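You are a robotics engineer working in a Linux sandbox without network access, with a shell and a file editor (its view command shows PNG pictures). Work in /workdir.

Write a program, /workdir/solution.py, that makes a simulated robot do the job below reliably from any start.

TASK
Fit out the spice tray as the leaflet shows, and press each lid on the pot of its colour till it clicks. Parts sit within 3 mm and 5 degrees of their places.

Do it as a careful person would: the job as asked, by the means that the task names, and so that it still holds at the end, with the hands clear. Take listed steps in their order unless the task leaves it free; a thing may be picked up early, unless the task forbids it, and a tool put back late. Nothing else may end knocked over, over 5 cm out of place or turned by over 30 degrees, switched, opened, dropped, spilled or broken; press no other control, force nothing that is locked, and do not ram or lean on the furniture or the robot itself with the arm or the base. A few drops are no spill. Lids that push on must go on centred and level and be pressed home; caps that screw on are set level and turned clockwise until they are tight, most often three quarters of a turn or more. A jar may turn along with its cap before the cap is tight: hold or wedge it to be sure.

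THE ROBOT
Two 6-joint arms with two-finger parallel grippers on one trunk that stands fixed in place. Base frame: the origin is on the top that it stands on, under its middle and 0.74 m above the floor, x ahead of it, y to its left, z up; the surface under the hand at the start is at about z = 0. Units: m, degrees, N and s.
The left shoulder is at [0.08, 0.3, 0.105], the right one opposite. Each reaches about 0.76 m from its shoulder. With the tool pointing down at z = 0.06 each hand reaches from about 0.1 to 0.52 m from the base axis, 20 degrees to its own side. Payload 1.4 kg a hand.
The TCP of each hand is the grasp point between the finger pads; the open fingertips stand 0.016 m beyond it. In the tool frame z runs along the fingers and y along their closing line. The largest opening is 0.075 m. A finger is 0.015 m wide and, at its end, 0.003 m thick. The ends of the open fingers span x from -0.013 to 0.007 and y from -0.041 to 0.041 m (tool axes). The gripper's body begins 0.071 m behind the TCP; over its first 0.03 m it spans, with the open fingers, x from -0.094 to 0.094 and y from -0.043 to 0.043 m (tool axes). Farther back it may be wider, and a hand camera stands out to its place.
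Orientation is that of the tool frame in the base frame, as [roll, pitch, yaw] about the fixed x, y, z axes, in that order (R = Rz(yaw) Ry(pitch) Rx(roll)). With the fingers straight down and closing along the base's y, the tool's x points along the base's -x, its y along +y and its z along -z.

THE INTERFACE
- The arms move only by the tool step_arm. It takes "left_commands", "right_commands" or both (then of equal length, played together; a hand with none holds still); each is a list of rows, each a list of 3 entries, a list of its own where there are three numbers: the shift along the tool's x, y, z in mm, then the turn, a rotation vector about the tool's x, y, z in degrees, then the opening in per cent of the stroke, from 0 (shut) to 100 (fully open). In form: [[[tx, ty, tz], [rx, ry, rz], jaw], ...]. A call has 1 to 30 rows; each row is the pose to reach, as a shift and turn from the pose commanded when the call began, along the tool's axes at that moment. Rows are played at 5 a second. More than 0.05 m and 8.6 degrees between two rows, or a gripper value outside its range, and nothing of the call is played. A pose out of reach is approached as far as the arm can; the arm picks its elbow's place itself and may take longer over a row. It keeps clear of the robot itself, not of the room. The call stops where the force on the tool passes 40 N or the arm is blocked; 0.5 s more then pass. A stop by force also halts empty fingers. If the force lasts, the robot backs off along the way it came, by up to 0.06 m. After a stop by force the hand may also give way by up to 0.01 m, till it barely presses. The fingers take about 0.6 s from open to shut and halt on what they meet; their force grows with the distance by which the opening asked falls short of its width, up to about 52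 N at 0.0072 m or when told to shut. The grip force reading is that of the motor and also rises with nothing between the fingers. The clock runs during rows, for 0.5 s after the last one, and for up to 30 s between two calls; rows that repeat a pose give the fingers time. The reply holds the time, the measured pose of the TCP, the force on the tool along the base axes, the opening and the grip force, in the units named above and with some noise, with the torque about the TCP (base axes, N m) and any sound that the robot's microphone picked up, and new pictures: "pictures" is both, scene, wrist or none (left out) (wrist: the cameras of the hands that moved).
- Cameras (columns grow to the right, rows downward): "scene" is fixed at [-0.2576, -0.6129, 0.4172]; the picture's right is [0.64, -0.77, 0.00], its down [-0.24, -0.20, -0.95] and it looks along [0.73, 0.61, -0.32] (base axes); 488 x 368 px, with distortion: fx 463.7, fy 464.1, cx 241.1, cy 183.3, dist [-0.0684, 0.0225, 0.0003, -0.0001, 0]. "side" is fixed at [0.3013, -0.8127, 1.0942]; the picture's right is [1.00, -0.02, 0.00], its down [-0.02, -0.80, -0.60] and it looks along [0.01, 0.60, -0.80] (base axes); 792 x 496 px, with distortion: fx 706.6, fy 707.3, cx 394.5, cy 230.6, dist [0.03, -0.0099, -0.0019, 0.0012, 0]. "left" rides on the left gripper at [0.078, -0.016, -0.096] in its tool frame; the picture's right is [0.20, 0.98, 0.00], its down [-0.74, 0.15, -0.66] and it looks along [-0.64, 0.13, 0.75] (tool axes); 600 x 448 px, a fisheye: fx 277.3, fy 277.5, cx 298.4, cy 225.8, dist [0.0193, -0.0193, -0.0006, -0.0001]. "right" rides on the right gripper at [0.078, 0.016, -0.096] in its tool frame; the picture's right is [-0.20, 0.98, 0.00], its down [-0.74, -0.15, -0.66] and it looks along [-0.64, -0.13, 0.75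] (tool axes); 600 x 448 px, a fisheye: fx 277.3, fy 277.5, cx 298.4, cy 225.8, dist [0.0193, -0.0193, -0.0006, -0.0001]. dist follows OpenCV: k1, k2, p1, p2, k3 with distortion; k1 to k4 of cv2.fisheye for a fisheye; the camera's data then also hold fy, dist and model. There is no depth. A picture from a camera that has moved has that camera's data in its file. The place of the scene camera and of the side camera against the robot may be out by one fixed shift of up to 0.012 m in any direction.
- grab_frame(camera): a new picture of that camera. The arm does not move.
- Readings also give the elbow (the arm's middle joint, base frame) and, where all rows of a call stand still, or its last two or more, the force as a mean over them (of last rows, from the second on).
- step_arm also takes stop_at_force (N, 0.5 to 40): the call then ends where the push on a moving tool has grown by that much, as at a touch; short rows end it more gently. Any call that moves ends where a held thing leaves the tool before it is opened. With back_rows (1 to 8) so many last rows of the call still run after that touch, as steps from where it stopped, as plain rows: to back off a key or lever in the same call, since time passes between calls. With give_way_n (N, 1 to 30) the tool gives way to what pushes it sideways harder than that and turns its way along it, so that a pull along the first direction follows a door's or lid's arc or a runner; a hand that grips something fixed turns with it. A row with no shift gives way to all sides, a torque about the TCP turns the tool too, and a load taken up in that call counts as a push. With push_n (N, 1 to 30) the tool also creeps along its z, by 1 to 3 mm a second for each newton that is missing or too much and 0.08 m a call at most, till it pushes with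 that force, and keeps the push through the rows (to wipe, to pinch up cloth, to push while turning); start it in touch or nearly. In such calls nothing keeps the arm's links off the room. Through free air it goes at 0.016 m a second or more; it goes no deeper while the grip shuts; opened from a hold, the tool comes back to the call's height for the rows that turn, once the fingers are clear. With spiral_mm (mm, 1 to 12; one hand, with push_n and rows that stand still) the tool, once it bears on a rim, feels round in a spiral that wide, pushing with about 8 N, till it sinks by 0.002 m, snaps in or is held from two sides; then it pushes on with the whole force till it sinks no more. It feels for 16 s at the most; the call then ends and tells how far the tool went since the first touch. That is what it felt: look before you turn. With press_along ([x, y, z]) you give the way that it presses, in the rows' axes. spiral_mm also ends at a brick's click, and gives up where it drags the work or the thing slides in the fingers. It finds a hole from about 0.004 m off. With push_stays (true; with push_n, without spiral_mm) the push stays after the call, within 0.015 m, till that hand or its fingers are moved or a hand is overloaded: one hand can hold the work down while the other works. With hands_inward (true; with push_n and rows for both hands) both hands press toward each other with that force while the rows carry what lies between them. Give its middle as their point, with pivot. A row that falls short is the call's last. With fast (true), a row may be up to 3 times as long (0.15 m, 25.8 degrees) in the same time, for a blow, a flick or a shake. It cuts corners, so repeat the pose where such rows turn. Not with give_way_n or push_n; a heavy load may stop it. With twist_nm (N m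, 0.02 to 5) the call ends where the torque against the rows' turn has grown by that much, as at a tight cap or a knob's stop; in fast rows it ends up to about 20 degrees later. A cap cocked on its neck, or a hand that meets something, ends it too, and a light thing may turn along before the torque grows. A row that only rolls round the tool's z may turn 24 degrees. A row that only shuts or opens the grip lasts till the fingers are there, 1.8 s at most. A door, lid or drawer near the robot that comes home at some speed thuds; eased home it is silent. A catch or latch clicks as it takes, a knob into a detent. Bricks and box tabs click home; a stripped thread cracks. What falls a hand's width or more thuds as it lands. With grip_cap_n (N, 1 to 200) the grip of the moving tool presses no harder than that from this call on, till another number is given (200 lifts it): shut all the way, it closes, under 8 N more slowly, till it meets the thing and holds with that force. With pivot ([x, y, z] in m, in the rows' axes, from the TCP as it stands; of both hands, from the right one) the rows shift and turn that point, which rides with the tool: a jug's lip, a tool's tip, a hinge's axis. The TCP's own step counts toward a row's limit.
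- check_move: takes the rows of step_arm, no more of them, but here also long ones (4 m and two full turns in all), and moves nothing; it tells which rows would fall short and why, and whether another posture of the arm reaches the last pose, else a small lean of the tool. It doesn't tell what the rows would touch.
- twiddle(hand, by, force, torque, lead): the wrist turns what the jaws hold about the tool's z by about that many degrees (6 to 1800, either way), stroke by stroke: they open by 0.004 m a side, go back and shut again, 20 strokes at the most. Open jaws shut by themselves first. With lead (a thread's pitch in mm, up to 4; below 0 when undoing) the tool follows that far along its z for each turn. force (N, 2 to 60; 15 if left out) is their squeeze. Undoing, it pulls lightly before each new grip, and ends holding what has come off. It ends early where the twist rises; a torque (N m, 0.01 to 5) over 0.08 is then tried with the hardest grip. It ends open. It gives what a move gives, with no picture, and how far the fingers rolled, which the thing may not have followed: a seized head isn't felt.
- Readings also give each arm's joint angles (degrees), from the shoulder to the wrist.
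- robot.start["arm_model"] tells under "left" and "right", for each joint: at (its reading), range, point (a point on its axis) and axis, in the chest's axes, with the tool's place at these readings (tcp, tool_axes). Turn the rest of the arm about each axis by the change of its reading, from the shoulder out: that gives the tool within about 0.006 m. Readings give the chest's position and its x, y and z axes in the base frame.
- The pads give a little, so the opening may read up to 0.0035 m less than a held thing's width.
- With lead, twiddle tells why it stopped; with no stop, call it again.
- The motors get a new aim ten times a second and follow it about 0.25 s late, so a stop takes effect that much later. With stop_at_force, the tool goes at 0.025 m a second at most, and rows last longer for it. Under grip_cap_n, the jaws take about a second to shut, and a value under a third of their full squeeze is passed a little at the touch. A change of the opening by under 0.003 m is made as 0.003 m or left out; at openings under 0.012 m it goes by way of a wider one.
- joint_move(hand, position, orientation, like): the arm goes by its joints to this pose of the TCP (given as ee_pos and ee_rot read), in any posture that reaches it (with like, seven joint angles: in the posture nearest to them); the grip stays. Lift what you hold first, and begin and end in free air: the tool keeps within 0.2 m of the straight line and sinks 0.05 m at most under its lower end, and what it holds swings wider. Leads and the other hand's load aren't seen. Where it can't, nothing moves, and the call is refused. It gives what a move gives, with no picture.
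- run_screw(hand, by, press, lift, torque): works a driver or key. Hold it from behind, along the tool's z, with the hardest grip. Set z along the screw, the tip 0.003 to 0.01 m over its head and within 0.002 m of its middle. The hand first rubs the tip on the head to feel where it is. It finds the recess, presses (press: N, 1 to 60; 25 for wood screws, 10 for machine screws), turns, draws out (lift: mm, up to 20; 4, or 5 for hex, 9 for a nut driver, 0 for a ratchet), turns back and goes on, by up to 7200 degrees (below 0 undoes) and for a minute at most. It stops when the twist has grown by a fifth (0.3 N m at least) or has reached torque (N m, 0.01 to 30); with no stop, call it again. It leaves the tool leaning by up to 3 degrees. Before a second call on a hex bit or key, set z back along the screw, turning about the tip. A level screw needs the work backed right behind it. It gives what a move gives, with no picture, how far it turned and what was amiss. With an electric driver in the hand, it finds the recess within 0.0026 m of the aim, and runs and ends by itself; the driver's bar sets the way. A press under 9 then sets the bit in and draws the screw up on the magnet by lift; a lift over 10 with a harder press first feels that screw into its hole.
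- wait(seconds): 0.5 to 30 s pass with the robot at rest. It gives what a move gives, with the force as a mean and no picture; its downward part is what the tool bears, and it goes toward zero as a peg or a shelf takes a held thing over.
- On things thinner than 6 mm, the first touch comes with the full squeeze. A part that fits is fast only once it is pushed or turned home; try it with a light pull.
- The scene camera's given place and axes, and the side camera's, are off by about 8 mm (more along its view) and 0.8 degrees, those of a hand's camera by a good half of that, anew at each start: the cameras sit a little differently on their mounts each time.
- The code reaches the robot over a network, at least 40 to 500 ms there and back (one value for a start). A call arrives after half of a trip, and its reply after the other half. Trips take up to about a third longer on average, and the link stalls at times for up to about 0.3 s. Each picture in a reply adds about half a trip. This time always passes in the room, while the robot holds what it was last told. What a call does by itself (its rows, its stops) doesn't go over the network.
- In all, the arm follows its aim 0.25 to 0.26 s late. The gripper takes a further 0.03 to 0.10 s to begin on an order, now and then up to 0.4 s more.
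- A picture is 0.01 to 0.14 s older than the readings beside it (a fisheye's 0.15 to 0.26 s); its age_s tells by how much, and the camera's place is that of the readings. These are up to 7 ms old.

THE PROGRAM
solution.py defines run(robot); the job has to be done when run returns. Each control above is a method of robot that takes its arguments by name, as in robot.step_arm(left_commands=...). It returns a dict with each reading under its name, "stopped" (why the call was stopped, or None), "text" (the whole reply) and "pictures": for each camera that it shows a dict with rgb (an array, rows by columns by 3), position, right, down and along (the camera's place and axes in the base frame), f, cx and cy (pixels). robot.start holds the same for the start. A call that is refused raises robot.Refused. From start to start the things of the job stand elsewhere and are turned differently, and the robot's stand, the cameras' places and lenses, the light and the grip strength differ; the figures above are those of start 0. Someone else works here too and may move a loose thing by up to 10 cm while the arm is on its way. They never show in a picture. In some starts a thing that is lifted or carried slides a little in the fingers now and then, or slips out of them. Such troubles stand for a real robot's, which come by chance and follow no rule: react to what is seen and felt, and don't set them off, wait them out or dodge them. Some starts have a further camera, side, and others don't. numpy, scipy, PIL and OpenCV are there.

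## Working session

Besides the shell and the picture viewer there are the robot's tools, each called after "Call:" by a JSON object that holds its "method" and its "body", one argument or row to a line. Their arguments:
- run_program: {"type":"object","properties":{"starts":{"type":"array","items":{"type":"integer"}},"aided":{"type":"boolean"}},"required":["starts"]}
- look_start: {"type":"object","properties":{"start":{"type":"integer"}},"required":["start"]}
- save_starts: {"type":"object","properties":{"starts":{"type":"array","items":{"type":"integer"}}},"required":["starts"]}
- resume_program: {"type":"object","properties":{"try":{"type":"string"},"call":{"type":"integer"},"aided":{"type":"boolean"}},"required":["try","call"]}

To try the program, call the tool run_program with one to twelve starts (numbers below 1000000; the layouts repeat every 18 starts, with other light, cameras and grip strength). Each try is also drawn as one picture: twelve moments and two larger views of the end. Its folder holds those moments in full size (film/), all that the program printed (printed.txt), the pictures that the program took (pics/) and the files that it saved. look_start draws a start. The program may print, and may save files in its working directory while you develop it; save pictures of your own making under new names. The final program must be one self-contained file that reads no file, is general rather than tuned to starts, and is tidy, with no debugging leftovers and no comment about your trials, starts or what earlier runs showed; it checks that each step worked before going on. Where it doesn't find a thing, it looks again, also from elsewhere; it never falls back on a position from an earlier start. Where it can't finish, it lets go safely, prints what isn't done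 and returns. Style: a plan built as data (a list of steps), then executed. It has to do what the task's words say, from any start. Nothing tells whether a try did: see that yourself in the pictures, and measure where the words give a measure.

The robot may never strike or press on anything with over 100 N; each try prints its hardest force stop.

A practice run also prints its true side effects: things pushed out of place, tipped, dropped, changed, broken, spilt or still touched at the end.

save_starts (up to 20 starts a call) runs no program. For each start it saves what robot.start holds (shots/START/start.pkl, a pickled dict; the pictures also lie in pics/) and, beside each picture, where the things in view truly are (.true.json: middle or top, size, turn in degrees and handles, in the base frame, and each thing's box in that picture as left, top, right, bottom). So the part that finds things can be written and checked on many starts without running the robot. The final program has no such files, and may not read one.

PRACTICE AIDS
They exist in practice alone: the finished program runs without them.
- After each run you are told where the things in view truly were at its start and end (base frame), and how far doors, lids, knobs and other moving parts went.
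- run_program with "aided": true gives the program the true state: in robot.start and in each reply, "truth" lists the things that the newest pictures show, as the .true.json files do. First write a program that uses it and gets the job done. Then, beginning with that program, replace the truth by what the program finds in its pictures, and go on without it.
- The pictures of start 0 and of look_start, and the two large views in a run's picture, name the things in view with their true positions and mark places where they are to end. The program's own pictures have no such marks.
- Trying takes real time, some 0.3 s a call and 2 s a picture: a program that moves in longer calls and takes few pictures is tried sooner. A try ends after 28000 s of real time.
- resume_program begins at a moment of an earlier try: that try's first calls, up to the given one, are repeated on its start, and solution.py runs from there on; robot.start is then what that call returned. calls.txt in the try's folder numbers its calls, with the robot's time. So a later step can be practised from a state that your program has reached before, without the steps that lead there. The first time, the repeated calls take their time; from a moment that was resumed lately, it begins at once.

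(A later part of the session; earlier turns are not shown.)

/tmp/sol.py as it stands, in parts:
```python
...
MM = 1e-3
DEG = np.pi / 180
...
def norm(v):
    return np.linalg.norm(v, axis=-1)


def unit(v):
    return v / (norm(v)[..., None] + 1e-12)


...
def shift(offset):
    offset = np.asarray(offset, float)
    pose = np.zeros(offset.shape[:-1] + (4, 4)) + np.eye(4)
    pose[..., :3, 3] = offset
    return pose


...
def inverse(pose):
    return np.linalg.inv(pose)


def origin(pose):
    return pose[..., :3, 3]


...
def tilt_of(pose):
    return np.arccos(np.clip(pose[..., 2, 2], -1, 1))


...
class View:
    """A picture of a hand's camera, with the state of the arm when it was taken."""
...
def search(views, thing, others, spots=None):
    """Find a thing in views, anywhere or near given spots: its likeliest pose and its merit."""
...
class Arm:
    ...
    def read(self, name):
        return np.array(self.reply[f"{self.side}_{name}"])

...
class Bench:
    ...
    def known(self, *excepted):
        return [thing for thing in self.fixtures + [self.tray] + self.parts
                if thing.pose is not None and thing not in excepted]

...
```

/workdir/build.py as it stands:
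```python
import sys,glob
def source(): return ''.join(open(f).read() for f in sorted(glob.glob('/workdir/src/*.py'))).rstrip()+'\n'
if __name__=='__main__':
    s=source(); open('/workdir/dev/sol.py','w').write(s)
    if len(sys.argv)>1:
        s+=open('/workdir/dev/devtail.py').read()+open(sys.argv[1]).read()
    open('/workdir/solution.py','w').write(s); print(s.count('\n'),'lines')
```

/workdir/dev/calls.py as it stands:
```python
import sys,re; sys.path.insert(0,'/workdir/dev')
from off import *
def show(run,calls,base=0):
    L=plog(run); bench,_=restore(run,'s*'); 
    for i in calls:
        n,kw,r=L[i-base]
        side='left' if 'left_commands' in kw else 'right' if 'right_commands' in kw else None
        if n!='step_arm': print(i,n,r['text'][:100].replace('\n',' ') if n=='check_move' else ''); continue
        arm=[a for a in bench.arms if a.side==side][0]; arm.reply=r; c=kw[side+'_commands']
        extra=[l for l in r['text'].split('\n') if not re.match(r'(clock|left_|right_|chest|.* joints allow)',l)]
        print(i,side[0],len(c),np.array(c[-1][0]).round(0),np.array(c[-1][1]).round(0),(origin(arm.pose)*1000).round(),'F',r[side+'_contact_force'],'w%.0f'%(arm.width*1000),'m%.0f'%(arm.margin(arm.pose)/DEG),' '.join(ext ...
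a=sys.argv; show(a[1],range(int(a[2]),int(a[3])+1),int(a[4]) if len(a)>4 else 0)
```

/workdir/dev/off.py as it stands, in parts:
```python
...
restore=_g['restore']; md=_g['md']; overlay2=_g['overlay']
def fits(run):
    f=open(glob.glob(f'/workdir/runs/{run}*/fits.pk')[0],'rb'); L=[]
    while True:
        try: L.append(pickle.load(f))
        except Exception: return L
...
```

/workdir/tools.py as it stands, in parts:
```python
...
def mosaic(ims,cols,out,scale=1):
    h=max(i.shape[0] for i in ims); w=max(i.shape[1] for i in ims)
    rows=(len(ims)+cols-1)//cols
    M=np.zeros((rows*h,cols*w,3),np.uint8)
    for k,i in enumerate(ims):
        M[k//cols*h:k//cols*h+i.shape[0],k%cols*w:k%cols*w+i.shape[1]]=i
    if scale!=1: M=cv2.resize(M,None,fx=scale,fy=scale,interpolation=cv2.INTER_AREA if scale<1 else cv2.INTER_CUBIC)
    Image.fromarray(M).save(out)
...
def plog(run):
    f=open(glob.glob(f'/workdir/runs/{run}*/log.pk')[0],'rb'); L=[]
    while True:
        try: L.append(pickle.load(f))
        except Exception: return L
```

View /workdir/pics/m.png

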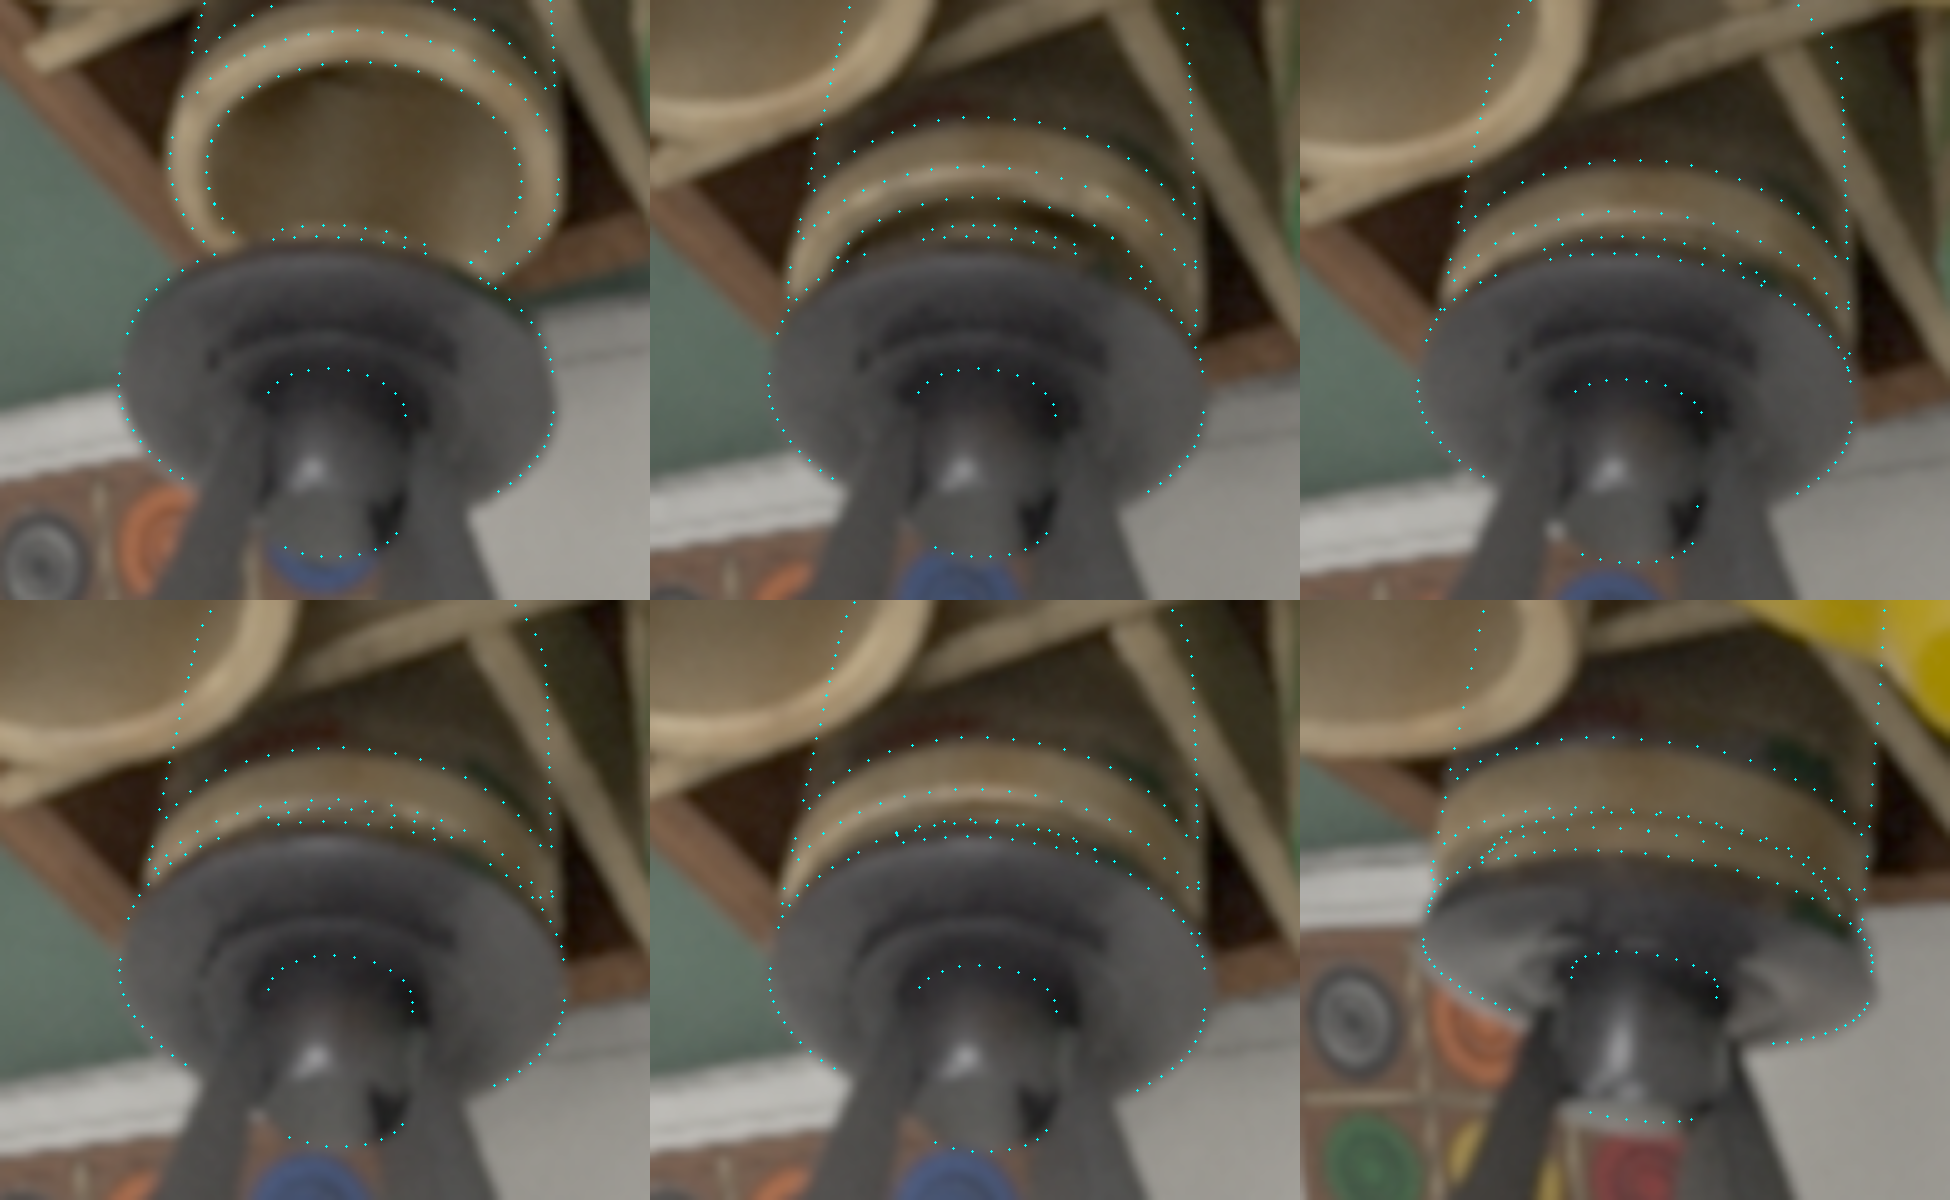

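```bash
cd /workdir && cat > dev/t_lid.py <<'EOF'
from off import *
import re
rows=[]
for d in sorted(glob.glob('/workdir/runs/0[23]*')):
    run=os.path.basename(d)
    if int(run[:3])<int(sys.argv[1]) or not os.path.exists(d+'/fits.pk'): continue
    F=fits(run); T=open(d+'/dev.txt').read().splitlines()
    pots={}
    for i,l in enumerate(T):
        m=re.match(r'\[(\d+) t\d+\] press 2 ',l)
        if not m: continue
        n=int(m[1]); ld=[f for f in F if f[0]==n+1 and f[1]=='load' and 'lid' in f[2]]
        if not ld or 'measure' not in T[i+3] or 'measure' not in T[i-1]: continue
        ld=ld[0]; col=ld[2].split()[0]
        pp=[f for f in F if f[0]<n and f[1]=='placed' and f[2]==col+' pot'][-1]; tp=[f for f in F if f[0]==pp[0] and f[1]=='tray'][0]
        pot=origin(inverse(tp[7])@pp[7])/MM; 
        out=[]
        for k in (max(f[0] for f in F if f[0]<=n and f[1]=='load'),n+1):
            tr=[f for f in F if f[0]==k and f[1]=='tray'][0]; l2=[f for f in F if f[0]==k and f[1]=='load'][0]
            ax=inverse(tr[7])@l2[5]; ty=unit(ax[:3,1]*[1,1,0]); tx=np.cross(ty,-Z)
            miss=origin(inverse(tr[7])@l2[7])/MM-pot-[0,0,37]; out+=[miss@tx,miss@ty,miss[2]]
        off=pot-[56*round(pot[0]/56),28*np.sign(pot[1]),8]
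        lean=np.degrees(np.arcsin(ld[5][2,0]))
        F_=re.findall(r'F \[(.*)\]',T[i+3])[0].split()[2]
        rows.append((out[5],'%s %3d %-6s %s lean %3.0f r %.2f pot(%4.1f %4.1f) before(%4.1f %4.1f %4.1f) after(%4.1f %4.1f %4.1f) F%s sup %.2f %s'%(run[1:3]+run[9:],n,col,ld[3][0],lean,np.hypot(ld[7][0,3]-.08,abs(ld[7][1,3]-(.3 if ld[3]=='left' else -.3))),off@tx,off@ty,*out,F_,pp[8][0],'FAIL' if 'SETBACK' in T[i+4] else 'snap' if 'True' in T[i+4] else 'nosnap')))
rows.sort(reverse=True)
for r in rows[:int(sys.argv[2])]: print(r[1])
print(len(rows),np.percentile([r[0] for r in rows],[5,25,50,75]))
EOF
python dev/t_lid.py 29 55
```

```text
3285 433 red    l lean   5 r 0.36 pot(-6.6  4.2) before( 0.2  0.2 17.5) after(-1.3  0.2 14.5) F5. sup 0.80 FAIL
3285 487 red    l lean   0 r 0.36 pot(-7.4  2.6) before( 0.2  0.2 16.4) after(-0.2  0.7 14.0) F5. sup 0.80 FAIL
3285 500 red    l lean   0 r 0.36 pot(-6.2  4.3) before(-0.1  0.7 15.8) after(-0.6  1.2 13.8) F4.9 sup 0.75 FAIL
3285 540 red    l lean  -0 r 0.36 pot(-6.8  3.9) before( 0.7 -0.1 15.9) after(-0.5  1.3 13.8) F4.1 sup 0.77 FAIL
3285 462 red    l lean  -1 r 0.36 pot(-7.4  2.8) before(-0.3  0.5 16.9) after(-1.2  0.0 13.6) F4.3 sup 0.71 FAIL
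3285 421 red    l lean   0 r 0.36 pot(-6.6  3.9) before(-0.1  0.2 17.2) after(-0.0  0.1 13.3) F4.6 sup 0.79 FAIL
3285 404 red    l lean   1 r 0.36 pot(-3.5 -3.6) before(-0.3 -0.7 15.9) after(-0.6 -1.3 12.9) F4.3 sup 0.65 FAIL
3285 555 red    l lean   2 r 0.36 pot(-5.3  5.1) before(-0.4 -0.3 16.0) after( 1.1 -1.8  9.3) F2.8 sup 0.72 snap
3357 453 black  l lean -23 r 0.46 pot( 4.5 -0.7) before(-0.3 -1.5  9.2) after( 0.4 -1.5  5.2) F2.4 sup 0.69 FAIL
3357 465 black  l lean -21 r 0.45 pot( 4.3 -0.9) before( 0.7 -0.5  8.9) after( 3.6 -0.4  5.1) F3.8 sup 0.64 FAIL
3361 395 blue   l lean -41 r 0.29 pot( 2.3 -2.2) before(-0.4  0.6  8.6) after( 0.1  1.0  4.7) F4. sup 0.61 FAIL
3361 407 blue   l lean -42 r 0.29 pot( 2.1 -2.3) before( 0.4  0.1  8.3) after(-0.2 -1.0  4.6) F4. sup 0.65 FAIL
3357 404 black  l lean -21 r 0.45 pot( 4.7 -0.9) before( 1.0  0.6  8.2) after( 2.0 -0.2  4.4) F3.4 sup 0.57 FAIL
3357 378 black  l lean -20 r 0.45 pot( 4.9 -0.7) before(-0.4  0.3  8.0) after( 1.3 -0.5  4.4) F4.4 sup 0.57 FAIL
3357 521 black  l lean -24 r 0.46 pot( 4.2 -0.8) before(-0.1  0.2  6.3) after(-0.5 -0.6  4.3) F4. sup 0.60 FAIL
3357 392 black  l lean -21 r 0.45 pot( 4.5 -0.5) before(-0.2  1.1  8.7) after( 0.9  1.6  4.1) F4.1 sup 0.57 FAIL
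3357 479 black  l lean -21 r 0.46 pot( 4.3 -0.7) before(-0.9  0.4  9.2) after(-0.4  0.4  4.0) F4.3 sup 0.61 FAIL
3357 541 black  l lean -24 r 0.45 pot( 4.0 -0.9) before(-0.4 -0.6  7.9) after( 2.0 -0.4  3.6) F5. sup 0.64 nosnap
3357 560 black  l lean -39 r 0.46 pot( 1.6 -1.5) before(-0.0  0.1  7.5) after( 1.0  0.9  3.5) F3. sup 0.58 nosnap
2955 559 orange l lean  13 r 0.46 pot( 1.5  1.2) before(-0.1 -0.8  8.7) after(-0.2  0.2  3.2) F2.7 sup 0.80 snap
3274 390 orange l lean  35 r 0.39 pot(-0.4 -0.8) before( 0.0 -0.1  7.5) after( 0.1 -0.3  2.8) F2.2 sup 0.00 snap
3276 400 orange l lean  31 r 0.42 pot(-0.3  1.4) before( 0.6 -0.7  7.3) after( 2.0 -0.9  2.6) F2.7 sup 0.00 snap
3365 415 blue   l lean  37 r 0.37 pot(-2.3  1.0) before( 0.0  0.4  7.0) after(-1.6  0.3  2.4) F2.7 sup 0.00 snap
3071 416 yellow l lean  19 r 0.39 pot( 1.2  0.1) before(-0.6 -0.2  7.2) after(-0.3 -0.4  2.3) F3.9 sup 0.77 snap
3361 367 orange l lean  47 r 0.32 pot(-1.3  1.3) before( 0.3  0.2  8.6) after( 0.1  0.5  2.3) F3.7 sup 0.00 snap
3276 366 black  l lean -23 r 0.46 pot(-0.9  1.1) before( 0.1  0.7  9.0) after(-0.3  0.4  2.3) F2.4 sup 0.50 snap
3364 387 orange l lean  24 r 0.42 pot(-1.5  0.1) before( 0.0 -0.7  7.9) after( 0.3  0.1  2.1) F3.7 sup 0.00 snap
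3364 250 green  l lean  -2 r 0.41 pot( 0.8 -1.5) before( 0.3 -0.5  7.7) after(-0.7 -0.1  2.0) F3.6 sup 0.64 snap
3287 406 red    r lean -11 r 0.42 pot( 2.0  1.0) before(-0.5  0.1  9.3) after( 0.7 -0.8  2.0) F1.7 sup 0.57 snap
3364 332 red    l lean  -9 r 0.35 pot( 0.1 -0.7) before(-0.2  1.0  7.4) after( 0.2  0.5  2.0) F2.3 sup 0.75 snap
2948 271 yellow r lean  20 r 0.35 pot(-0.5  0.2) before( 0.1  0.5  8.3) after(-0.5  0.2  1.9) F3.3 sup 0.77 snap
3071 468 black  l lean  -9 r 0.39 pot( 1.7 -1.9) before( 0.8  0.5  8.7) after( 1.2  0.7  1.9) F4.2 sup 0.77 snap
3287 513 blue   l lean  -2 r 0.36 pot( 0.5 -0.8) before( 0.2 -0.5  8.0) after(-0.2 -0.7  1.7) F3.8 sup 0.76 snap
3360 380 orange l lean  47 r 0.43 pot(-0.3  0.0) before( 0.4  0.5  7.6) after( 0.5  0.1  1.7) F2.6 sup 0.00 snap
3276 267 green  l lean -23 r 0.49 pot( 1.0  1.8) before( 0.2  0.5  8.8) after(-0.2  0.2  1.7) F2.1 sup 0.56 snap
2952 490 black  r lean -15 r 0.39 pot( 0.5  0.7) before(-0.3  0.4  8.8) after( 0.3  0.2  1.6) F1.7 sup 0.65 snap
3362 280 yellow l lean  10 r 0.40 pot( 0.3 -0.3) before(-0.7  0.3  6.9) after(-1.2  0.6  1.6) F3.8 sup 0.68 snap
3287 464 black  l lean  24 r 0.45 pot( 1.9 -0.2) before(-0.2  0.2  8.0) after(-1.8 -0.9  1.6) F2.1 sup 0.00 snap
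3276 342 red    l lean  -8 r 0.41 pot( 0.8 -1.2) before( 0.2  0.3 10.1) after(-0.5  0.5  1.6) F3.7 sup 0.61 snap
3071 490 orange l lean  -8 r 0.35 pot(-0.8  0.3) before(-0.0  1.1  7.7) after( 1.1  0.4  1.6) F4.2 sup 0.64 snap
3071 438 red    l lean  -7 r 0.36 pot(-0.1  1.6) before(-0.4  0.8  9.4) after( 0.2  0.9  1.6) F1.8 sup 0.67 snap
3368 337 green  r lean -30 r 0.40 pot( 2.6 -1.3) before( 0.1 -0.6  8.0) after( 2.4 -0.5  1.5) F3.3 sup 0.59 snap
3357 337 red    l lean   2 r 0.33 pot(-1.3  3.5) before( 3.2 -0.5  9.4) after( 1.3  0.2  1.4) F1.9 sup 0.72 snap
3071 380 green  l lean  -7 r 0.43 pot( 0.3 -1.8) before( 0.5  0.4  6.8) after( 0.5 -0.0  1.4) F2.6 sup 0.71 snap
3363 359 black  r lean -24 r 0.47 pot( 2.6 -0.2) before( 0.4 -0.4  8.7) after(-1.1 -0.4  1.4) F0.9 sup 0.63 snap
3287 336 green  l lean -24 r 0.48 pot( 0.5  0.1) before(-0.6 -0.1  7.6) after( 0.8 -0.1  1.4) F1.6 sup 0.54 snap
3363 430 blue   l lean -11 r 0.38 pot(-0.4 -2.6) before(-0.0 -1.0  8.0) after( 0.8 -1.2  1.4) F1.3 sup 0.64 snap
2955 396 green  l lean -22 r 0.49 pot( 0.2  0.1) before( 0.3  0.7  9.2) after( 0.3 -0.1  1.4) F3.8 sup 0.57 snap
3289 386 green  l lean -11 r 0.42 pot(-0.0 -2.7) before( 0.2 -0.6  7.4) after( 1.2 -0.6  1.3) F1.9 sup 0.61 snap
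3360 402 blue   l lean -10 r 0.40 pot( 0.6  1.4) before(-0.5  0.3  7.9) after( 0.8  0.4  1.3) F1.5 sup 0.70 snap
3360 341 black  l lean -23 r 0.47 pot( 0.5  0.0) before(-0.0 -0.5  7.0) after( 2.2  0.1  1.3) F3.1 sup 0.61 snap
2948 412 orange l lean -11 r 0.41 pot(-0.4 -0.5) before( 0.5 -0.9  8.0) after( 0.4 -0.4  1.3) F2.8 sup 0.68 snap
3274 295 yellow l lean  -9 r 0.43 pot( 0.8 -0.4) before(-0.4 -0.6  9.3) after( 0.4 -0.5  1.3) F0.8 sup 0.71 snap
2952 465 red    l lean -19 r 0.46 pot( 1.6 -0.4) before(-0.4  0.8  8.1) after( 1.1  0.8  1.3) F2.4 sup 0.58 snap
2954 474 blue   l lean  -9 r 0.38 pot( 0.1  0.9) before(-0.4  0.6  9.6) after(-0.1  0.6  1.3) F3.8 sup 0.56 snap
141 [0.07 0.47 1.   1.64]
```

```bash
cd /workdir && ls runs/033_start61 | grep -v "^ck_"; ls runs/033_start61/film | head -30; for s in 57 60 61 62 63 64 65 68; do echo -n "$s pots: "; grep "MISS .* pot" runs/033_start$s/dev.txt | sed 's/.*pot \[\([^]]*\)\].*/\1/' | awk '{printf "(%.1f %.1f) ",$1,$2}'; echo; done; for s in 60 61 62 63 64 65 68; do echo "== $s"; sed -n '/checkpoint s18/,$p' runs/033_start$s/dev.txt | grep "MISS\|SETB" | sed 's/\] \[.*//;s/ t[0-9]*//' | awk '{printf "%s; ", $0}' | tr -s ' '; echo; done
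```

```text
calls.txt
dev.txt
film
film.png
fits.pk
log.pk
pics
printed.txt
solution.py
00_0s.png
01_26s.png
02_53s.png
03_128s.png
04_159s.png
05_200s.png
06_254s.png
07_317s.png
08_393s.png
09_541s.png
10_668s.png
11_809s.png
57 pots: (-2.2 2.3) (-1.0 -0.7) (-1.4 3.5) (-3.8 2.9) (-1.8 2.4) (-2.3 -2.9) 
60 pots: (0.2 0.6) (1.3 -0.8) (0.6 -0.8) (0.0 0.1) (-0.3 -0.2) (0.9 1.6) 
61 pots: (-0.2 -0.2) (-0.0 -3.3) (-0.7 -0.0) (0.3 -0.2) (1.6 -0.8) (1.8 -3.0) 
62 pots: (-0.1 3.0) (-0.3 0.1) (0.4 0.3) (-0.8 0.7) (-0.9 -0.7) (-1.4 -1.2) 
63 pots: (-2.4 1.4) (-0.2 -1.0) (-0.3 -0.5) (-2.0 -1.9) (-0.5 -0.8) (-1.9 -1.3) 
64 pots: (-1.5 -0.9) (-0.8 -1.1) (-0.4 -0.4) (-0.7 -0.1) (-1.5 -0.4) (-1.4 -1.8) 
65 pots: (-0.9 1.0) (0.6 -1.7) (-0.4 -1.0) (0.4 -0.6) (1.1 -0.1) (2.0 -1.5) 
68 pots: (2.3 -1.3) (2.5 1.5) (1.2 -1.5) (3.7 2.8) (0.2 0.0) (2.2 -0.0) 
== 60
[428] MISS green lid [0.21 0.66 0. ; [431] MISS yellow lid [ 0.3 -1.1 0. ; [434] MISS red lid [ 1.07 -0.76 0. ; [437] MISS black lid [-0.97 1.17 0. ; [440] MISS orange lid [-0.49 1.32 0. ; [443] MISS blue lid [-0.03 0.77 0. ; 
== 61
[438] MISS green lid [-0.51 -1.73 0. ; [441] MISS yellow lid [1.01 0.1 0. ; [444] MISS red lid [-0.31 -2.14 0. ; [449] MISS red lid [-1.19 -2.26 0. ; [454] MISS red lid [-0.51 0.85 0. ; [457] MISS red lid [0.02 0.64 0. ; [460] MISS black lid [-0.14 -0.77 0. ; [463] MISS orange lid [-0.54 -0.19 0. ; [466] MISS blue lid [1.07 0.85 0. ; 
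== 62
[475] MISS green lid [-0.36 0.42 0. ; [478] MISS yellow lid [-0.88 0.43 0. ; [481] MISS red lid [0.85 0.13 0. ; [485] MISS black lid [-0.44 -0.95 0. ; [488] MISS orange lid [ 0.69 -1.04 0. ; [491] MISS blue lid [0.19 0.91 0. ; 
== 63
[451] MISS green lid [-0.94 0.65 0. ; [454] MISS yellow lid [-0.04 -0.86 0. ; [457] MISS red lid [-0.87 0.36 0. ; [460] MISS black lid [ 0.16 -0.75 0. ; [463] MISS orange lid [-1.08 -0.55 0. ; [467] MISS blue lid [0.52 1.77 0. ; 
== 64
[440] MISS green lid [0.71 2.38 0. ; [445] MISS green lid [0.23 0.4 0. ; [448] MISS green lid [ 1.72 -1.14 0. ; [454] MISS green lid [ 2.06 -0.93 0. ; [460] MISS green lid [ 0.71 -1.61 0. ; [465] MISS green lid [-0.26 -0.62 0. ; [468] MISS green lid [-1.31 -1.73 0. ; [474] MISS green lid [-1.08 -1.56 0. ; [478] MISS green lid [-0.37 -0.95 0. ; [481] SETBACK the green pot is not in the middle of its cell; [488] MISS green lid [-1.03 -1.01 0. ; [491] MISS yellow lid [0.82 1.47 0. ; [494] MISS red lid [-0.3 -0.09 0. ; [497] MISS black lid [0.51 1.73 0. ; [500] MISS orange lid [-0.65 0.32 0. ; [503] MISS blue lid [0.12 1.03 0. ; 
== 65
[435] MISS green lid [-0.25 0.54 0. ; [438] MISS yellow lid [1.85 0.32 0. ; [442] MISS red lid [ 1.64 -0.7 0. ; [446] MISS black lid [-1.16 -0.53 0. ; [449] MISS orange lid [-0.31 -0.87 0. ; [453] MISS blue lid [ 0.55 -0.17 0. ; 
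== 68
[564] MISS green lid [-0.32 -0.81 0. ; [567] MISS yellow lid [-0.72 -0.96 0. ; [570] MISS red lid [ 0.81 -0.96 0. ; [573] MISS black lid [ 1.35 -0.32 0. ; [576] MISS orange lid [0.3 0.1 0. ; [579] MISS blue lid [-0.96 -0.63 0. ; 
```

```bash
cd /workdir && cat > dev/truths.txt <<'EOF'
033_start60: 295 -43 170 245 -6 300 -16 355 -25 234 -60 289 -69 343 -79
033_start61: 330 61 -100 368 111 357 55 345 1 313 119 303 66 292 11
033_start62: 357 -17 -6 305 17 359 12 415 6 299 -38 355 -46 409 -52
033_start63: 373 44 -176 314 68 371 71 425 76 319 14 374 15 430 18
033_start64: 280 -38 2 223 -12 279 -10 334 -9 225 -67 280 -66 337 -62
033_start65: 354 -43 -87 378 13 383 -43 385 -97 323 11 325 -44 329 -100
033_start68: 407 -70 -93 437 -17 433 -72 431 -127 381 -12 380 -70 376 -126
EOF
cat > dev/t_trim.py <<'EOF'
from off import *
P=np.array([(-56,28),(0,28),(56,28),(-56,-28),(0,-28),(56,-28)]); names='red yellow green blue orange black'.split()
R_=[]
for a in open('dev/truths.txt'):
    run,r=a.split(':'); v=np.array(r.split(),float); c,yaw,p=v[:2],np.radians(v[2]),v[3:].reshape(-1,2)
    R=np.array([[np.cos(yaw),-np.sin(yaw)],[np.sin(yaw),np.cos(yaw)]]); l=(p-c)@R
    sg=min((1,-1),key=lambda k:np.abs(l-k*P).sum()); e=sg*l-P
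    F=fits(run); o=[]
    for k,n in enumerate(names):
        f=[f for f in F if f[1]=='placed' and f[2]==n+' lid'][-1]; t=[g for g in F if g[0]==f[0] and g[1]=='tray'][0]
        loc=origin(inverse(t[7])@f[7])/MM; m=loc[:2]-P[k]; eye=origin(inverse(t[7])@f[4])/MM-loc; u=unit(eye[:2]); w=np.array([-u[1],u[0]])
        d=m-e[k]; R_.append((d@u,d@w,np.degrees(np.arctan2(norm(eye[:2]),eye[2])),f[8][0],t[8][0],norm(e[k])))
        o.append('%s%s(%4.1f %4.1f a%2.0f s%.2f)'%(n[:2],f[3][0],*R_[-1][:4]))
    print(run[-2:],*o)
R_=np.array(R_); print('mean',R_.mean(0),'sd',R_.std(0)); print(np.corrcoef(R_.T)[:2])
EOF
python dev/t_trim.py
```

```text
60 rer( 0.0  0.9 a27 s0.70) yer( 0.5 -0.1 a27 s0.61) grr(-0.5 -0.2 a36 s0.74) blr(-0.7  0.9 a27 s0.75) orr(-0.6  0.7 a26 s0.80) blr(-1.5 -0.0 a27 s0.55)
61 rel(-0.0 -0.2 a27 s0.58) yel(-0.4 -0.4 a36 s0.54) grl(-0.3 -1.4 a36 s0.67) bll( 0.5 -0.7 a26 s0.75) orl( 0.8 -0.0 a27 s0.68) bll(-0.0  0.0 a27 s0.54)
62 rel(-0.3 -0.1 a25 s0.71) yel(-0.5  0.5 a34 s0.58) grl(-0.5  0.4 a35 s0.69) blr( 0.3 -0.1 a26 s0.63) orr(-0.0 -0.4 a26 s0.66) blr(-0.4 -0.3 a34 s0.63)
63 rel(-0.3 -0.3 a28 s0.71) yel(-0.0 -0.1 a37 s0.67) grl(-0.8 -0.7 a35 s0.70) blr(-0.3  0.4 a36 s0.63) orl( 0.3 -0.3 a36 s0.59) bll(-0.4 -1.6 a46 s0.70)
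64 rer( 0.2  0.1 a28 s0.67) yer(-1.6 -0.6 a37 s0.57) grr( 0.1  0.1 a37 s0.53) blr(-0.1 -0.0 a28 s0.69) orr(-0.3 -0.3 a27 s0.57) blr(-0.2  0.5 a37 s0.51)
65 rel(-0.5 -0.0 a36 s0.56) yer( 0.7 -0.1 a36 s0.58) grr(-0.3  0.3 a37 s0.51) bll(-0.1  0.1 a27 s0.58) orr( 0.2  0.1 a28 s0.61) blr( 0.3 -0.9 a27 s0.57)
68 rer(-0.2 -0.7 a44 s0.70) yer(-1.4 -0.9 a34 s0.53) grr(-0.2  0.1 a35 s0.42) blr(-0.5 -0.2 a35 s0.66) orr( 0.2 -1.4 a35 s0.64) blr( 0.2 -0.3 a35 s0.61)
mean [-0.2  -0.17 32.07  0.63  0.86  1.27] sd [0.51 0.54 5.23 0.08 0.05 0.66]
[[ 1.    0.02 -0.23  0.07  0.02 -0.2 ]
 [ 0.02  1.   -0.34 -0.02 -0.15 -0.31]]
```

```bash
cd /workdir && sed -n '/checkpoint s8_*/,/checkpoint s10/p' runs/033_start57/dev.txt | cut -c1-130 | grep -v "confirm\|tray tray"; python dev/calls.py 033_start57 203 210; python dev/calls.py 033_start57 176 183
```

```text
[160 t387] checkpoint s8
[163 t398] find red pot [ 244. -152.   24.] tilt 1 [0.73]
[166 t0] plan red pot ('left', np.float64(1.3))
[170 t416] grasp miss [-0.64  0.    0.36  0.   -0.34  0.01] width 0.0423 57.3
[171 t417] load red pot l moved [ 0.3  0.   0.7  0.   0.9 -0. ] z 38.3 tilt 1.0 [0.58]
[171 t417] put 0.28340295921885383
[172 t422] load red pot l moved [ 0. -0.  0. -0. -0.  0.] z 55.1 tilt 0.3 [0.53]
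[172 t422] measure [-2.03  0.28 46.76  0.49 -0.23  0.03] F [-0.6 -0.2 -0.7]
[174 t429] load red pot l moved [ 0.8 -0.  -0.8  0.   0.3 -0. ] z 41.4 tilt 0.7 [0.56]
[174 t429] measure [-1.16 -0.35 33.01 -0.33  0.38 -0.07] F [-1.2  0.2 -0.3]
[180 t440] press 2 [0.4 0.2 2.4] False [ 2.16  0.49 -0.36 -0.06  0.38 -0.05]
[183 t444] placed red pot l moved [-1.8  3.3  0.  -0.   0.   0. ] z 8.3 tilt 0.2 [0.64]
[183 t444] MISS red pot [-1.4   3.55  0.  ] [-0.8  1.  -0.2]
[183 t444] checkpoint s9
[187 t456] find black pot [ 242. -229.   23.] tilt 1 [0.7]
[190 t0] plan black pot ('left', np.float64(2.9))
[194 t473] grasp miss [ 0.26  0.01  0.74  0.05 -0.11  0.08] width 0.0427 56.4
[195 t474] load black pot l moved [ 0.8  0.1  0.1 -0.   0.1  0. ] z 41.8 tilt 0.6 [0.64]
[195 t474] put 0.48317941095069206
[196 t479] load black pot l moved [ 0.  -0.1 -0.   0.  -0.  -0. ] z 46.4 tilt 0.4 [0.55]
[196 t479] measure [-0.06  1.85 37.27 -0.41  0.41 -0.04] F [-0.6  0.4  0.4]
[199 t484] load black pot l moved [ 0.  0.  0. -0. -0. -0.] z 39.3 tilt 0.2 [0.5]
[199 t484] measure [-1.03  1.45 29.94 -0.01  0.21  0.2 ] F [ 0.4 -1.4  0.3]
[203 t490] load black pot l moved [-0.  0.  0. -0. -0. -0.] z 41.6 tilt 0.1 [0.55]
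[203 t490] measure [-0.31 -0.81 32.3   0.11 -0.05  0.16] F [ 0.2  0.6 -0.3]
[207 t496] press 2 [ 0.1 -0.1  3.3] False [ 2.72 -0.76  0.12  0.23  0.65 -0.1 ]
[210 t500] placed black pot l moved [-4.1  2.4 -0.  -0.  -0.  -0. ] z 9.4 tilt 0.2 [0.62]
[210 t500] MISS black pot [-3.78  2.93  0.  ] [ 1.1 -1.4  0.2]
[210 t500] checkpoint s10
203 l 3 [ 0.  0. -0.] [-0.  0. -0.] [474.  72.  90.] F [0.2, 0.6, -0.3] w43 m42 
204 l 4 [14.  1. 25.] [ 0. -0. -0.] [474.  72.  66.] F [0.0, -0.4, 0.8] w43 m48 
205 l 1 [1. 1. 3.] [ 0.  0. -0.] [474.  72.  61.] F [-0.6, 0.2, -0.9] w43 m48 
206 l 1 [-0.  1.  1.] [0. 0. 0.] [475.  73.  60.] F [-1.5, -0.2, 0.0] w43 m47 
207 l 4 [12. -2.  8.] [ 1.  2. -0.] [473.  74.  56.] F [0.1, -0.1, 3.3] w43 m47 
208 l 2 [-7.  1. -5.] [-0. -1.  0.] [474.  74.  56.] F [-0.9, -0.4, -0.6] w43 m47 
209 l 2 [ 0.  0. -0.] [-0.  0. -0.] [475.  73.  58.] F [-0.1, 0.0, 0.7] w49 m47 
210 l 3 [-17.  -1. -31.] [-0.  0. -0.] [473.  74.  88.] F [1.1, -1.4, 0.2] w49 m41 
176 l 1 [ 0. -1. -1.] [-0. -0.  0.] [358. 112.  54.] F [0.7, -0.6, -0.1] w42 m47 
177 l 1 [-0. -0. -2.] [ 0. -0. -0.] [357. 113.  56.] F [1.0, 0.5, 0.2] w42 m47 
178 l 1 [-1. -1. -1.] [-0. -0. -0.] [357. 112.  56.] F [0.5, -0.5, -0.6] w42 m47 
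179 l 1 [-1.  0. -0.] [-0. -0. -0.] [357. 112.  57.] F [-0.9, 1.0, 0.0] w42 m47 
180 l 3 [8. 0. 6.] [-0.  2. -0.] [356. 113.  54.] F [0.4, 0.2, 2.4] w42 m47 
181 l 2 [-5.  0. -4.] [-0. -1. -0.] [357. 114.  54.] F [-0.9, 0.2, -0.1] w42 m47 
182 l 2 [0. 0. 0.] [ 0.  0. -0.] [357. 112.  54.] F [0.0, -0.2, -0.1] w49 m47 
183 l 4 [-12.  -1. -33.] [-0.  0. -0.] [357. 113.  88.] F [-0.8, 1.0, -0.2] w49 m40 
```

```bash
cd /workdir && grep -n "black lid" runs/033_start62/dev.txt | head -30 | cut -c1-150; echo; grep -B8 -A12 "SETBACK" runs/033_start60/dev.txt | cut -c1-150; echo; grep -B4 -A5 "SETBACK the red lid" runs/033_start64/dev.txt | cut -c1-150; echo; grep -B4 -A5 "SETBACK" runs/033_start65/dev.txt | cut -c1-150
```

```text
21:[18 t64] stock black lid [216. 194.  20.] tilt 44 [0.36]
385:[324 t635] find black lid [ 280. -110.   19.] tilt 17 [0.38]
386:[328 t650] find black lid [211. 186.  18.] tilt 48 [0.41]
387:[332 t664] find black lid [ 295. -119.   19.] tilt 38 [0.35]
388:[332 t664] SETBACK the black lid is not in sight
389:[339 t0] plan black lid ('right', np.float64(3.5))
390:[340 t680] confirm black lid r moved [ 0.3 -7.5 -0.9 -2.9  4.3 -1.5] z 8.7 tilt 33.9 [0.21 0.  ]
391:[340 t680] SETBACK the black lid is not where it was
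392:[347 t696] find black lid [211. 184.  18.] tilt 48 [0.42]
393:[351 t710] find black lid [ 368. -127.   21.] tilt 44 [0.37]
394:[355 t725] find black lid [248.  66.  23.] tilt 80 [0.18]
397:[365 t759] stock black lid [213. 195.  21.] tilt 15 [0.3]
398:[365 t759] SETBACK the black lid is not in sight
399:[373 t784] find black lid [ 283. -117.   18.] tilt 36 [0.33]
400:[377 t799] find black lid [210. 185.  18.] tilt 47 [0.41]
401:[381 t813] find black lid [208. 190.  22.] tilt 47 [0.4]
402:[383 t0] plan black lid ('left', np.float64(4.3))
403:[384 t819] confirm black lid l moved [ 1.9  0.  -1.2 -2.8 -4.1  0.4] z 13.5 tilt 51.2 [0.77 0.45]
404:[385 t822] confirm black lid l moved [-0.4 -0.2  0.9  0.2  1.3  0.1] z 14.2 tilt 49.9 [0.74 0.45]
406:[388 t826] load black lid l moved [-1.5  0.   0.5 -0.  -0.1 -0. ] z 45.7 tilt 49.6 [0.7]
409:[389 t833] load black lid l moved [-0. -0. -0.  0.  0.  0.] z 87.8 tilt 0.4 [0.67]
412:[390 t835] load black lid l moved [ 0.7 -0.  -0.9  0.  -0.2  0. ] z 73.2 tilt 0.8 [0.76]
416:[391 t837] load black lid l moved [-0.  0.  0. -0.  0. -0.] z 59.6 tilt 0.6 [0.73]
419:[398 t845] load black lid l moved [ 0.  0. -0.  0.  0. -0.] z 55.1 tilt 0.0 [0.73]
423:[400 t849] load black lid l moved [ 0. -0.  0.  0.  0. -0.] z 45.6 tilt 0.5 [0.65]
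428:[403 t859] placed black lid l moved [ 0.2  0.2 -0.  -0.   0.   0. ] z 45.0 tilt 0.1 [0.69]
429:[403 t859] MISS black lid [-2.77  1.61  0.  ] [0.3 0.6 1.2]
432:[408 t866] placed black lid l moved [ 0.   0.1  0.   0.   0.  -0. ] z 44.9 tilt 0.3 [0.72]
433:[408 t866] MISS black lid [-0.55 -0.86  0.  ] [ 1.  -0.8  2.9]
521:[485 t999] placed black lid r moved [-0.5 -0.9 -0.   0.   0.  -0. ] z 44.5 tilt 0.1 [0.63]

[210 t403] grasp miss [-0.18 -0.   -0.28 -0.02 -0.32  0.01] width 0.0426 58.8
[211 t404] load blue pot r moved [ 0.9 -0.1 -1.2 -0.   2.7 -0. ] z 51.6 tilt 89.5 [0.78]
[211 t404] aside 25.591081505638094 [163.65   9.32  21.58] 89.99999999999999
[213 t413] load blue pot r moved [ 0.1 -0.1 -0.2 -0.   0.4 -0. ] z 54.1 tilt 90.9 [0.88]
[221 t432] find blue pot [163.  30.  26.] tilt 91 [0.56]
[223 t0] plan blue pot ('left', np.float64(8.2))
[224 t436] confirm blue pot l moved [-1.2 -1.  -1.7  0.9 -1.7  1.5] z 23.8 tilt 90.0 [0.83 0.42]
[225 t438] confirm blue pot l moved [ 1.1  0.1 -0.1 -0.  -0.  -0.1] z 23.8 tilt 90.0 [0.86 0.43]
[226 t441] SETBACK the hand does not get to the blue pot
[232 t0] plan blue pot ('left', np.float64(9.6))
[233 t448] confirm blue pot l moved [-0.2 -1.1  0.5  0.6  0.1  0.1] z 24.1 tilt 89.5 [0.81 0.52]
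[234 t449] confirm blue pot l moved [-0.2  0.4 -0.1 -0.4 -0.1 -0.6] z 24.2 tilt 89.9 [0.83 0.46]
[236 t452] grasp miss [ 1.03 -0.02  0.49 -0.1  -0.27  0.08] width 0.0424 58.9
[237 t454] load blue pot l moved [-1.  -0.1 -0.2 -0.  -0.4 -0. ] z 56.2 tilt 89.9 [0.85]
[237 t454] put 4.05004022145302
[238 t459] tray tray l moved [ 0.8 -1.7  3.7 -0.1  0.4 -0.7] z 4.1 tilt 0.1 [0.88]
[238 t459] load blue pot l moved [0.  0.1 0.  0.  0.  0. ] z 51.4 tilt 0.7 [0.73]
[238 t459] measure [ 1.42 -0.1  39.09  0.63  0.27  0.72] F [ 0.2 -0.5 -0.4]
[242 t463] tray tray l moved [ 0.7  0.9 -0.  -0.1  0.1  0.2] z 4.1 tilt 0.2 [0.86]
[242 t463] load blue pot l moved [ 0.4 -0.1 -0.  -0.   0.6 -0. ] z 43.5 tilt 0.4 [0.86]
[242 t463] measure [ 0.56  0.22 31.13 -0.34  0.51 -0.24] F [-0.8  0.8 -0.6]

[303 t536] MISS yellow lid [-0.18 -0.19  0.  ] [-0.1 -0.2  2.8]
[306 t540] checkpoint s14
[308 t0] plan red lid ('left', np.float64(1.9))
[309 t543] confirm red lid l moved [-5.1 -1.4 -0.   0.2  0.  -0.1] z 18.7 tilt 1.2 [0.06 0.  ]
[309 t543] SETBACK the red lid is not where it was
[316 t557] find red lid [369. 154.  30.] tilt 1 [0.69]
[318 t0] plan red lid ('left', np.float64(1.9))
[319 t561] confirm red lid l moved [ 1.7 -0.  -2.3  0.6  0.8 -0.2] z 16.3 tilt 2.3 [0.69 0.64]
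[320 t563] confirm red lid l moved [ 0.3 -0.5  0.4  0.4  0.4 -0.2] z 16.7 tilt 2.7 [0.65 0.6 ]
[322 t566] grasp miss [ 0.86  0.01  0.39  0.03 -0.01  0.2 ] width 0.0143 51.4

[227 t416] MISS blue pot [ 1.97 -1.47  0.  ] [0.6 0.5 0.3]
[227 t416] checkpoint s12
[230 t0] plan green lid ('left', np.float64(5.3))
[231 t424] confirm green lid l moved [ 6.1  4.   0.1  0.4 -0.4 -0. ] z 13.1 tilt 4.8 [0.03 0.  ]
[231 t424] SETBACK the green lid is not where it was
[238 t437] find green lid [377. 227.  30.] tilt 7 [0.45]
[241 t449] find green lid [376. 228.  32.] tilt 5 [0.49]
[243 t0] plan green lid ('left', np.float64(3.9))
[244 t454] confirm green lid l moved [ 1.8  0.2 -1.6 -1.5  3.5  0.2] z 19.1 tilt 6.8 [0.51 0.46]
[245 t456] confirm green lid l moved [ 1.1  0.3 -2.4 -3.3 -2.1 -0. ] z 16.7 tilt 4.5 [0.5  0.42]
```

```bash
cd /workdir && cat > /tmp/a.py <<'EOF'
import sys; sys.path.insert(0,'/workdir/dev')
from off import *
run='033_start62'; L=plog(run); bench,plan=restore(run,'s15'); lid=plan[0].part; ims=[]
for calls in ((322,323,324),(326,327,328),(330,331,332),(349,350,351)):
    V=[]
    for i in calls:
        for a in bench.arms:
            if a.side in (L[i][2].get('pictures') or {}): a.reply=L[i][2]; V.append(View(a,L[i][2]['pictures'][a.side]))
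    pose,m=search(V,lid,bench.known(lid)); print(calls,len(V),V[0].arm.side,origin(pose@shift(lid.middle))/MM,tilt_of(pose)/DEG,m)
    p2,m2=search(V,lid,bench.known(lid),[np.array([.212,.187,.03])]); print('   true',None if p2 is None else (origin(p2@shift(lid.middle))/MM,tilt_of(p2)/DEG,m2))
    for v in V: ims.append(overlay2(v,[(lid,pose,[])],1))
mosaic(ims,3,'pics/m.png')
EOF
python /tmp/a.py
```

```text
(322, 323, 324) 3 left [ 280.46 -109.72   19.48] 17.31939631111928 0.38167798322712765
   true (array([208.98, 190.36,  20.8 ]), np.float64(47.50830466178825), np.float64(0.35925770896347053))
(326, 327, 328) 3 right [210.9  185.73  18.5 ] 48.39633852985453 0.406405940947785
   true (array([210.53, 183.65,  19.42]), np.float64(48.30491646053184), np.float64(0.39657989097611246))
(330, 331, 332) 3 left [ 295.19 -118.57   18.9 ] 38.02523383712273 0.34578611664080966
   true (array([207.96, 190.44,  21.33]), np.float64(49.6218674954727), np.float64(0.3729952856162997))
(349, 350, 351) 3 left [ 368.33 -126.61   21.22] 43.68564795722956 0.3742635095280055
   true (array([208.53, 189.96,  21.21]), np.float64(47.54344271136445), np.float64(0.36114391724765144))
```

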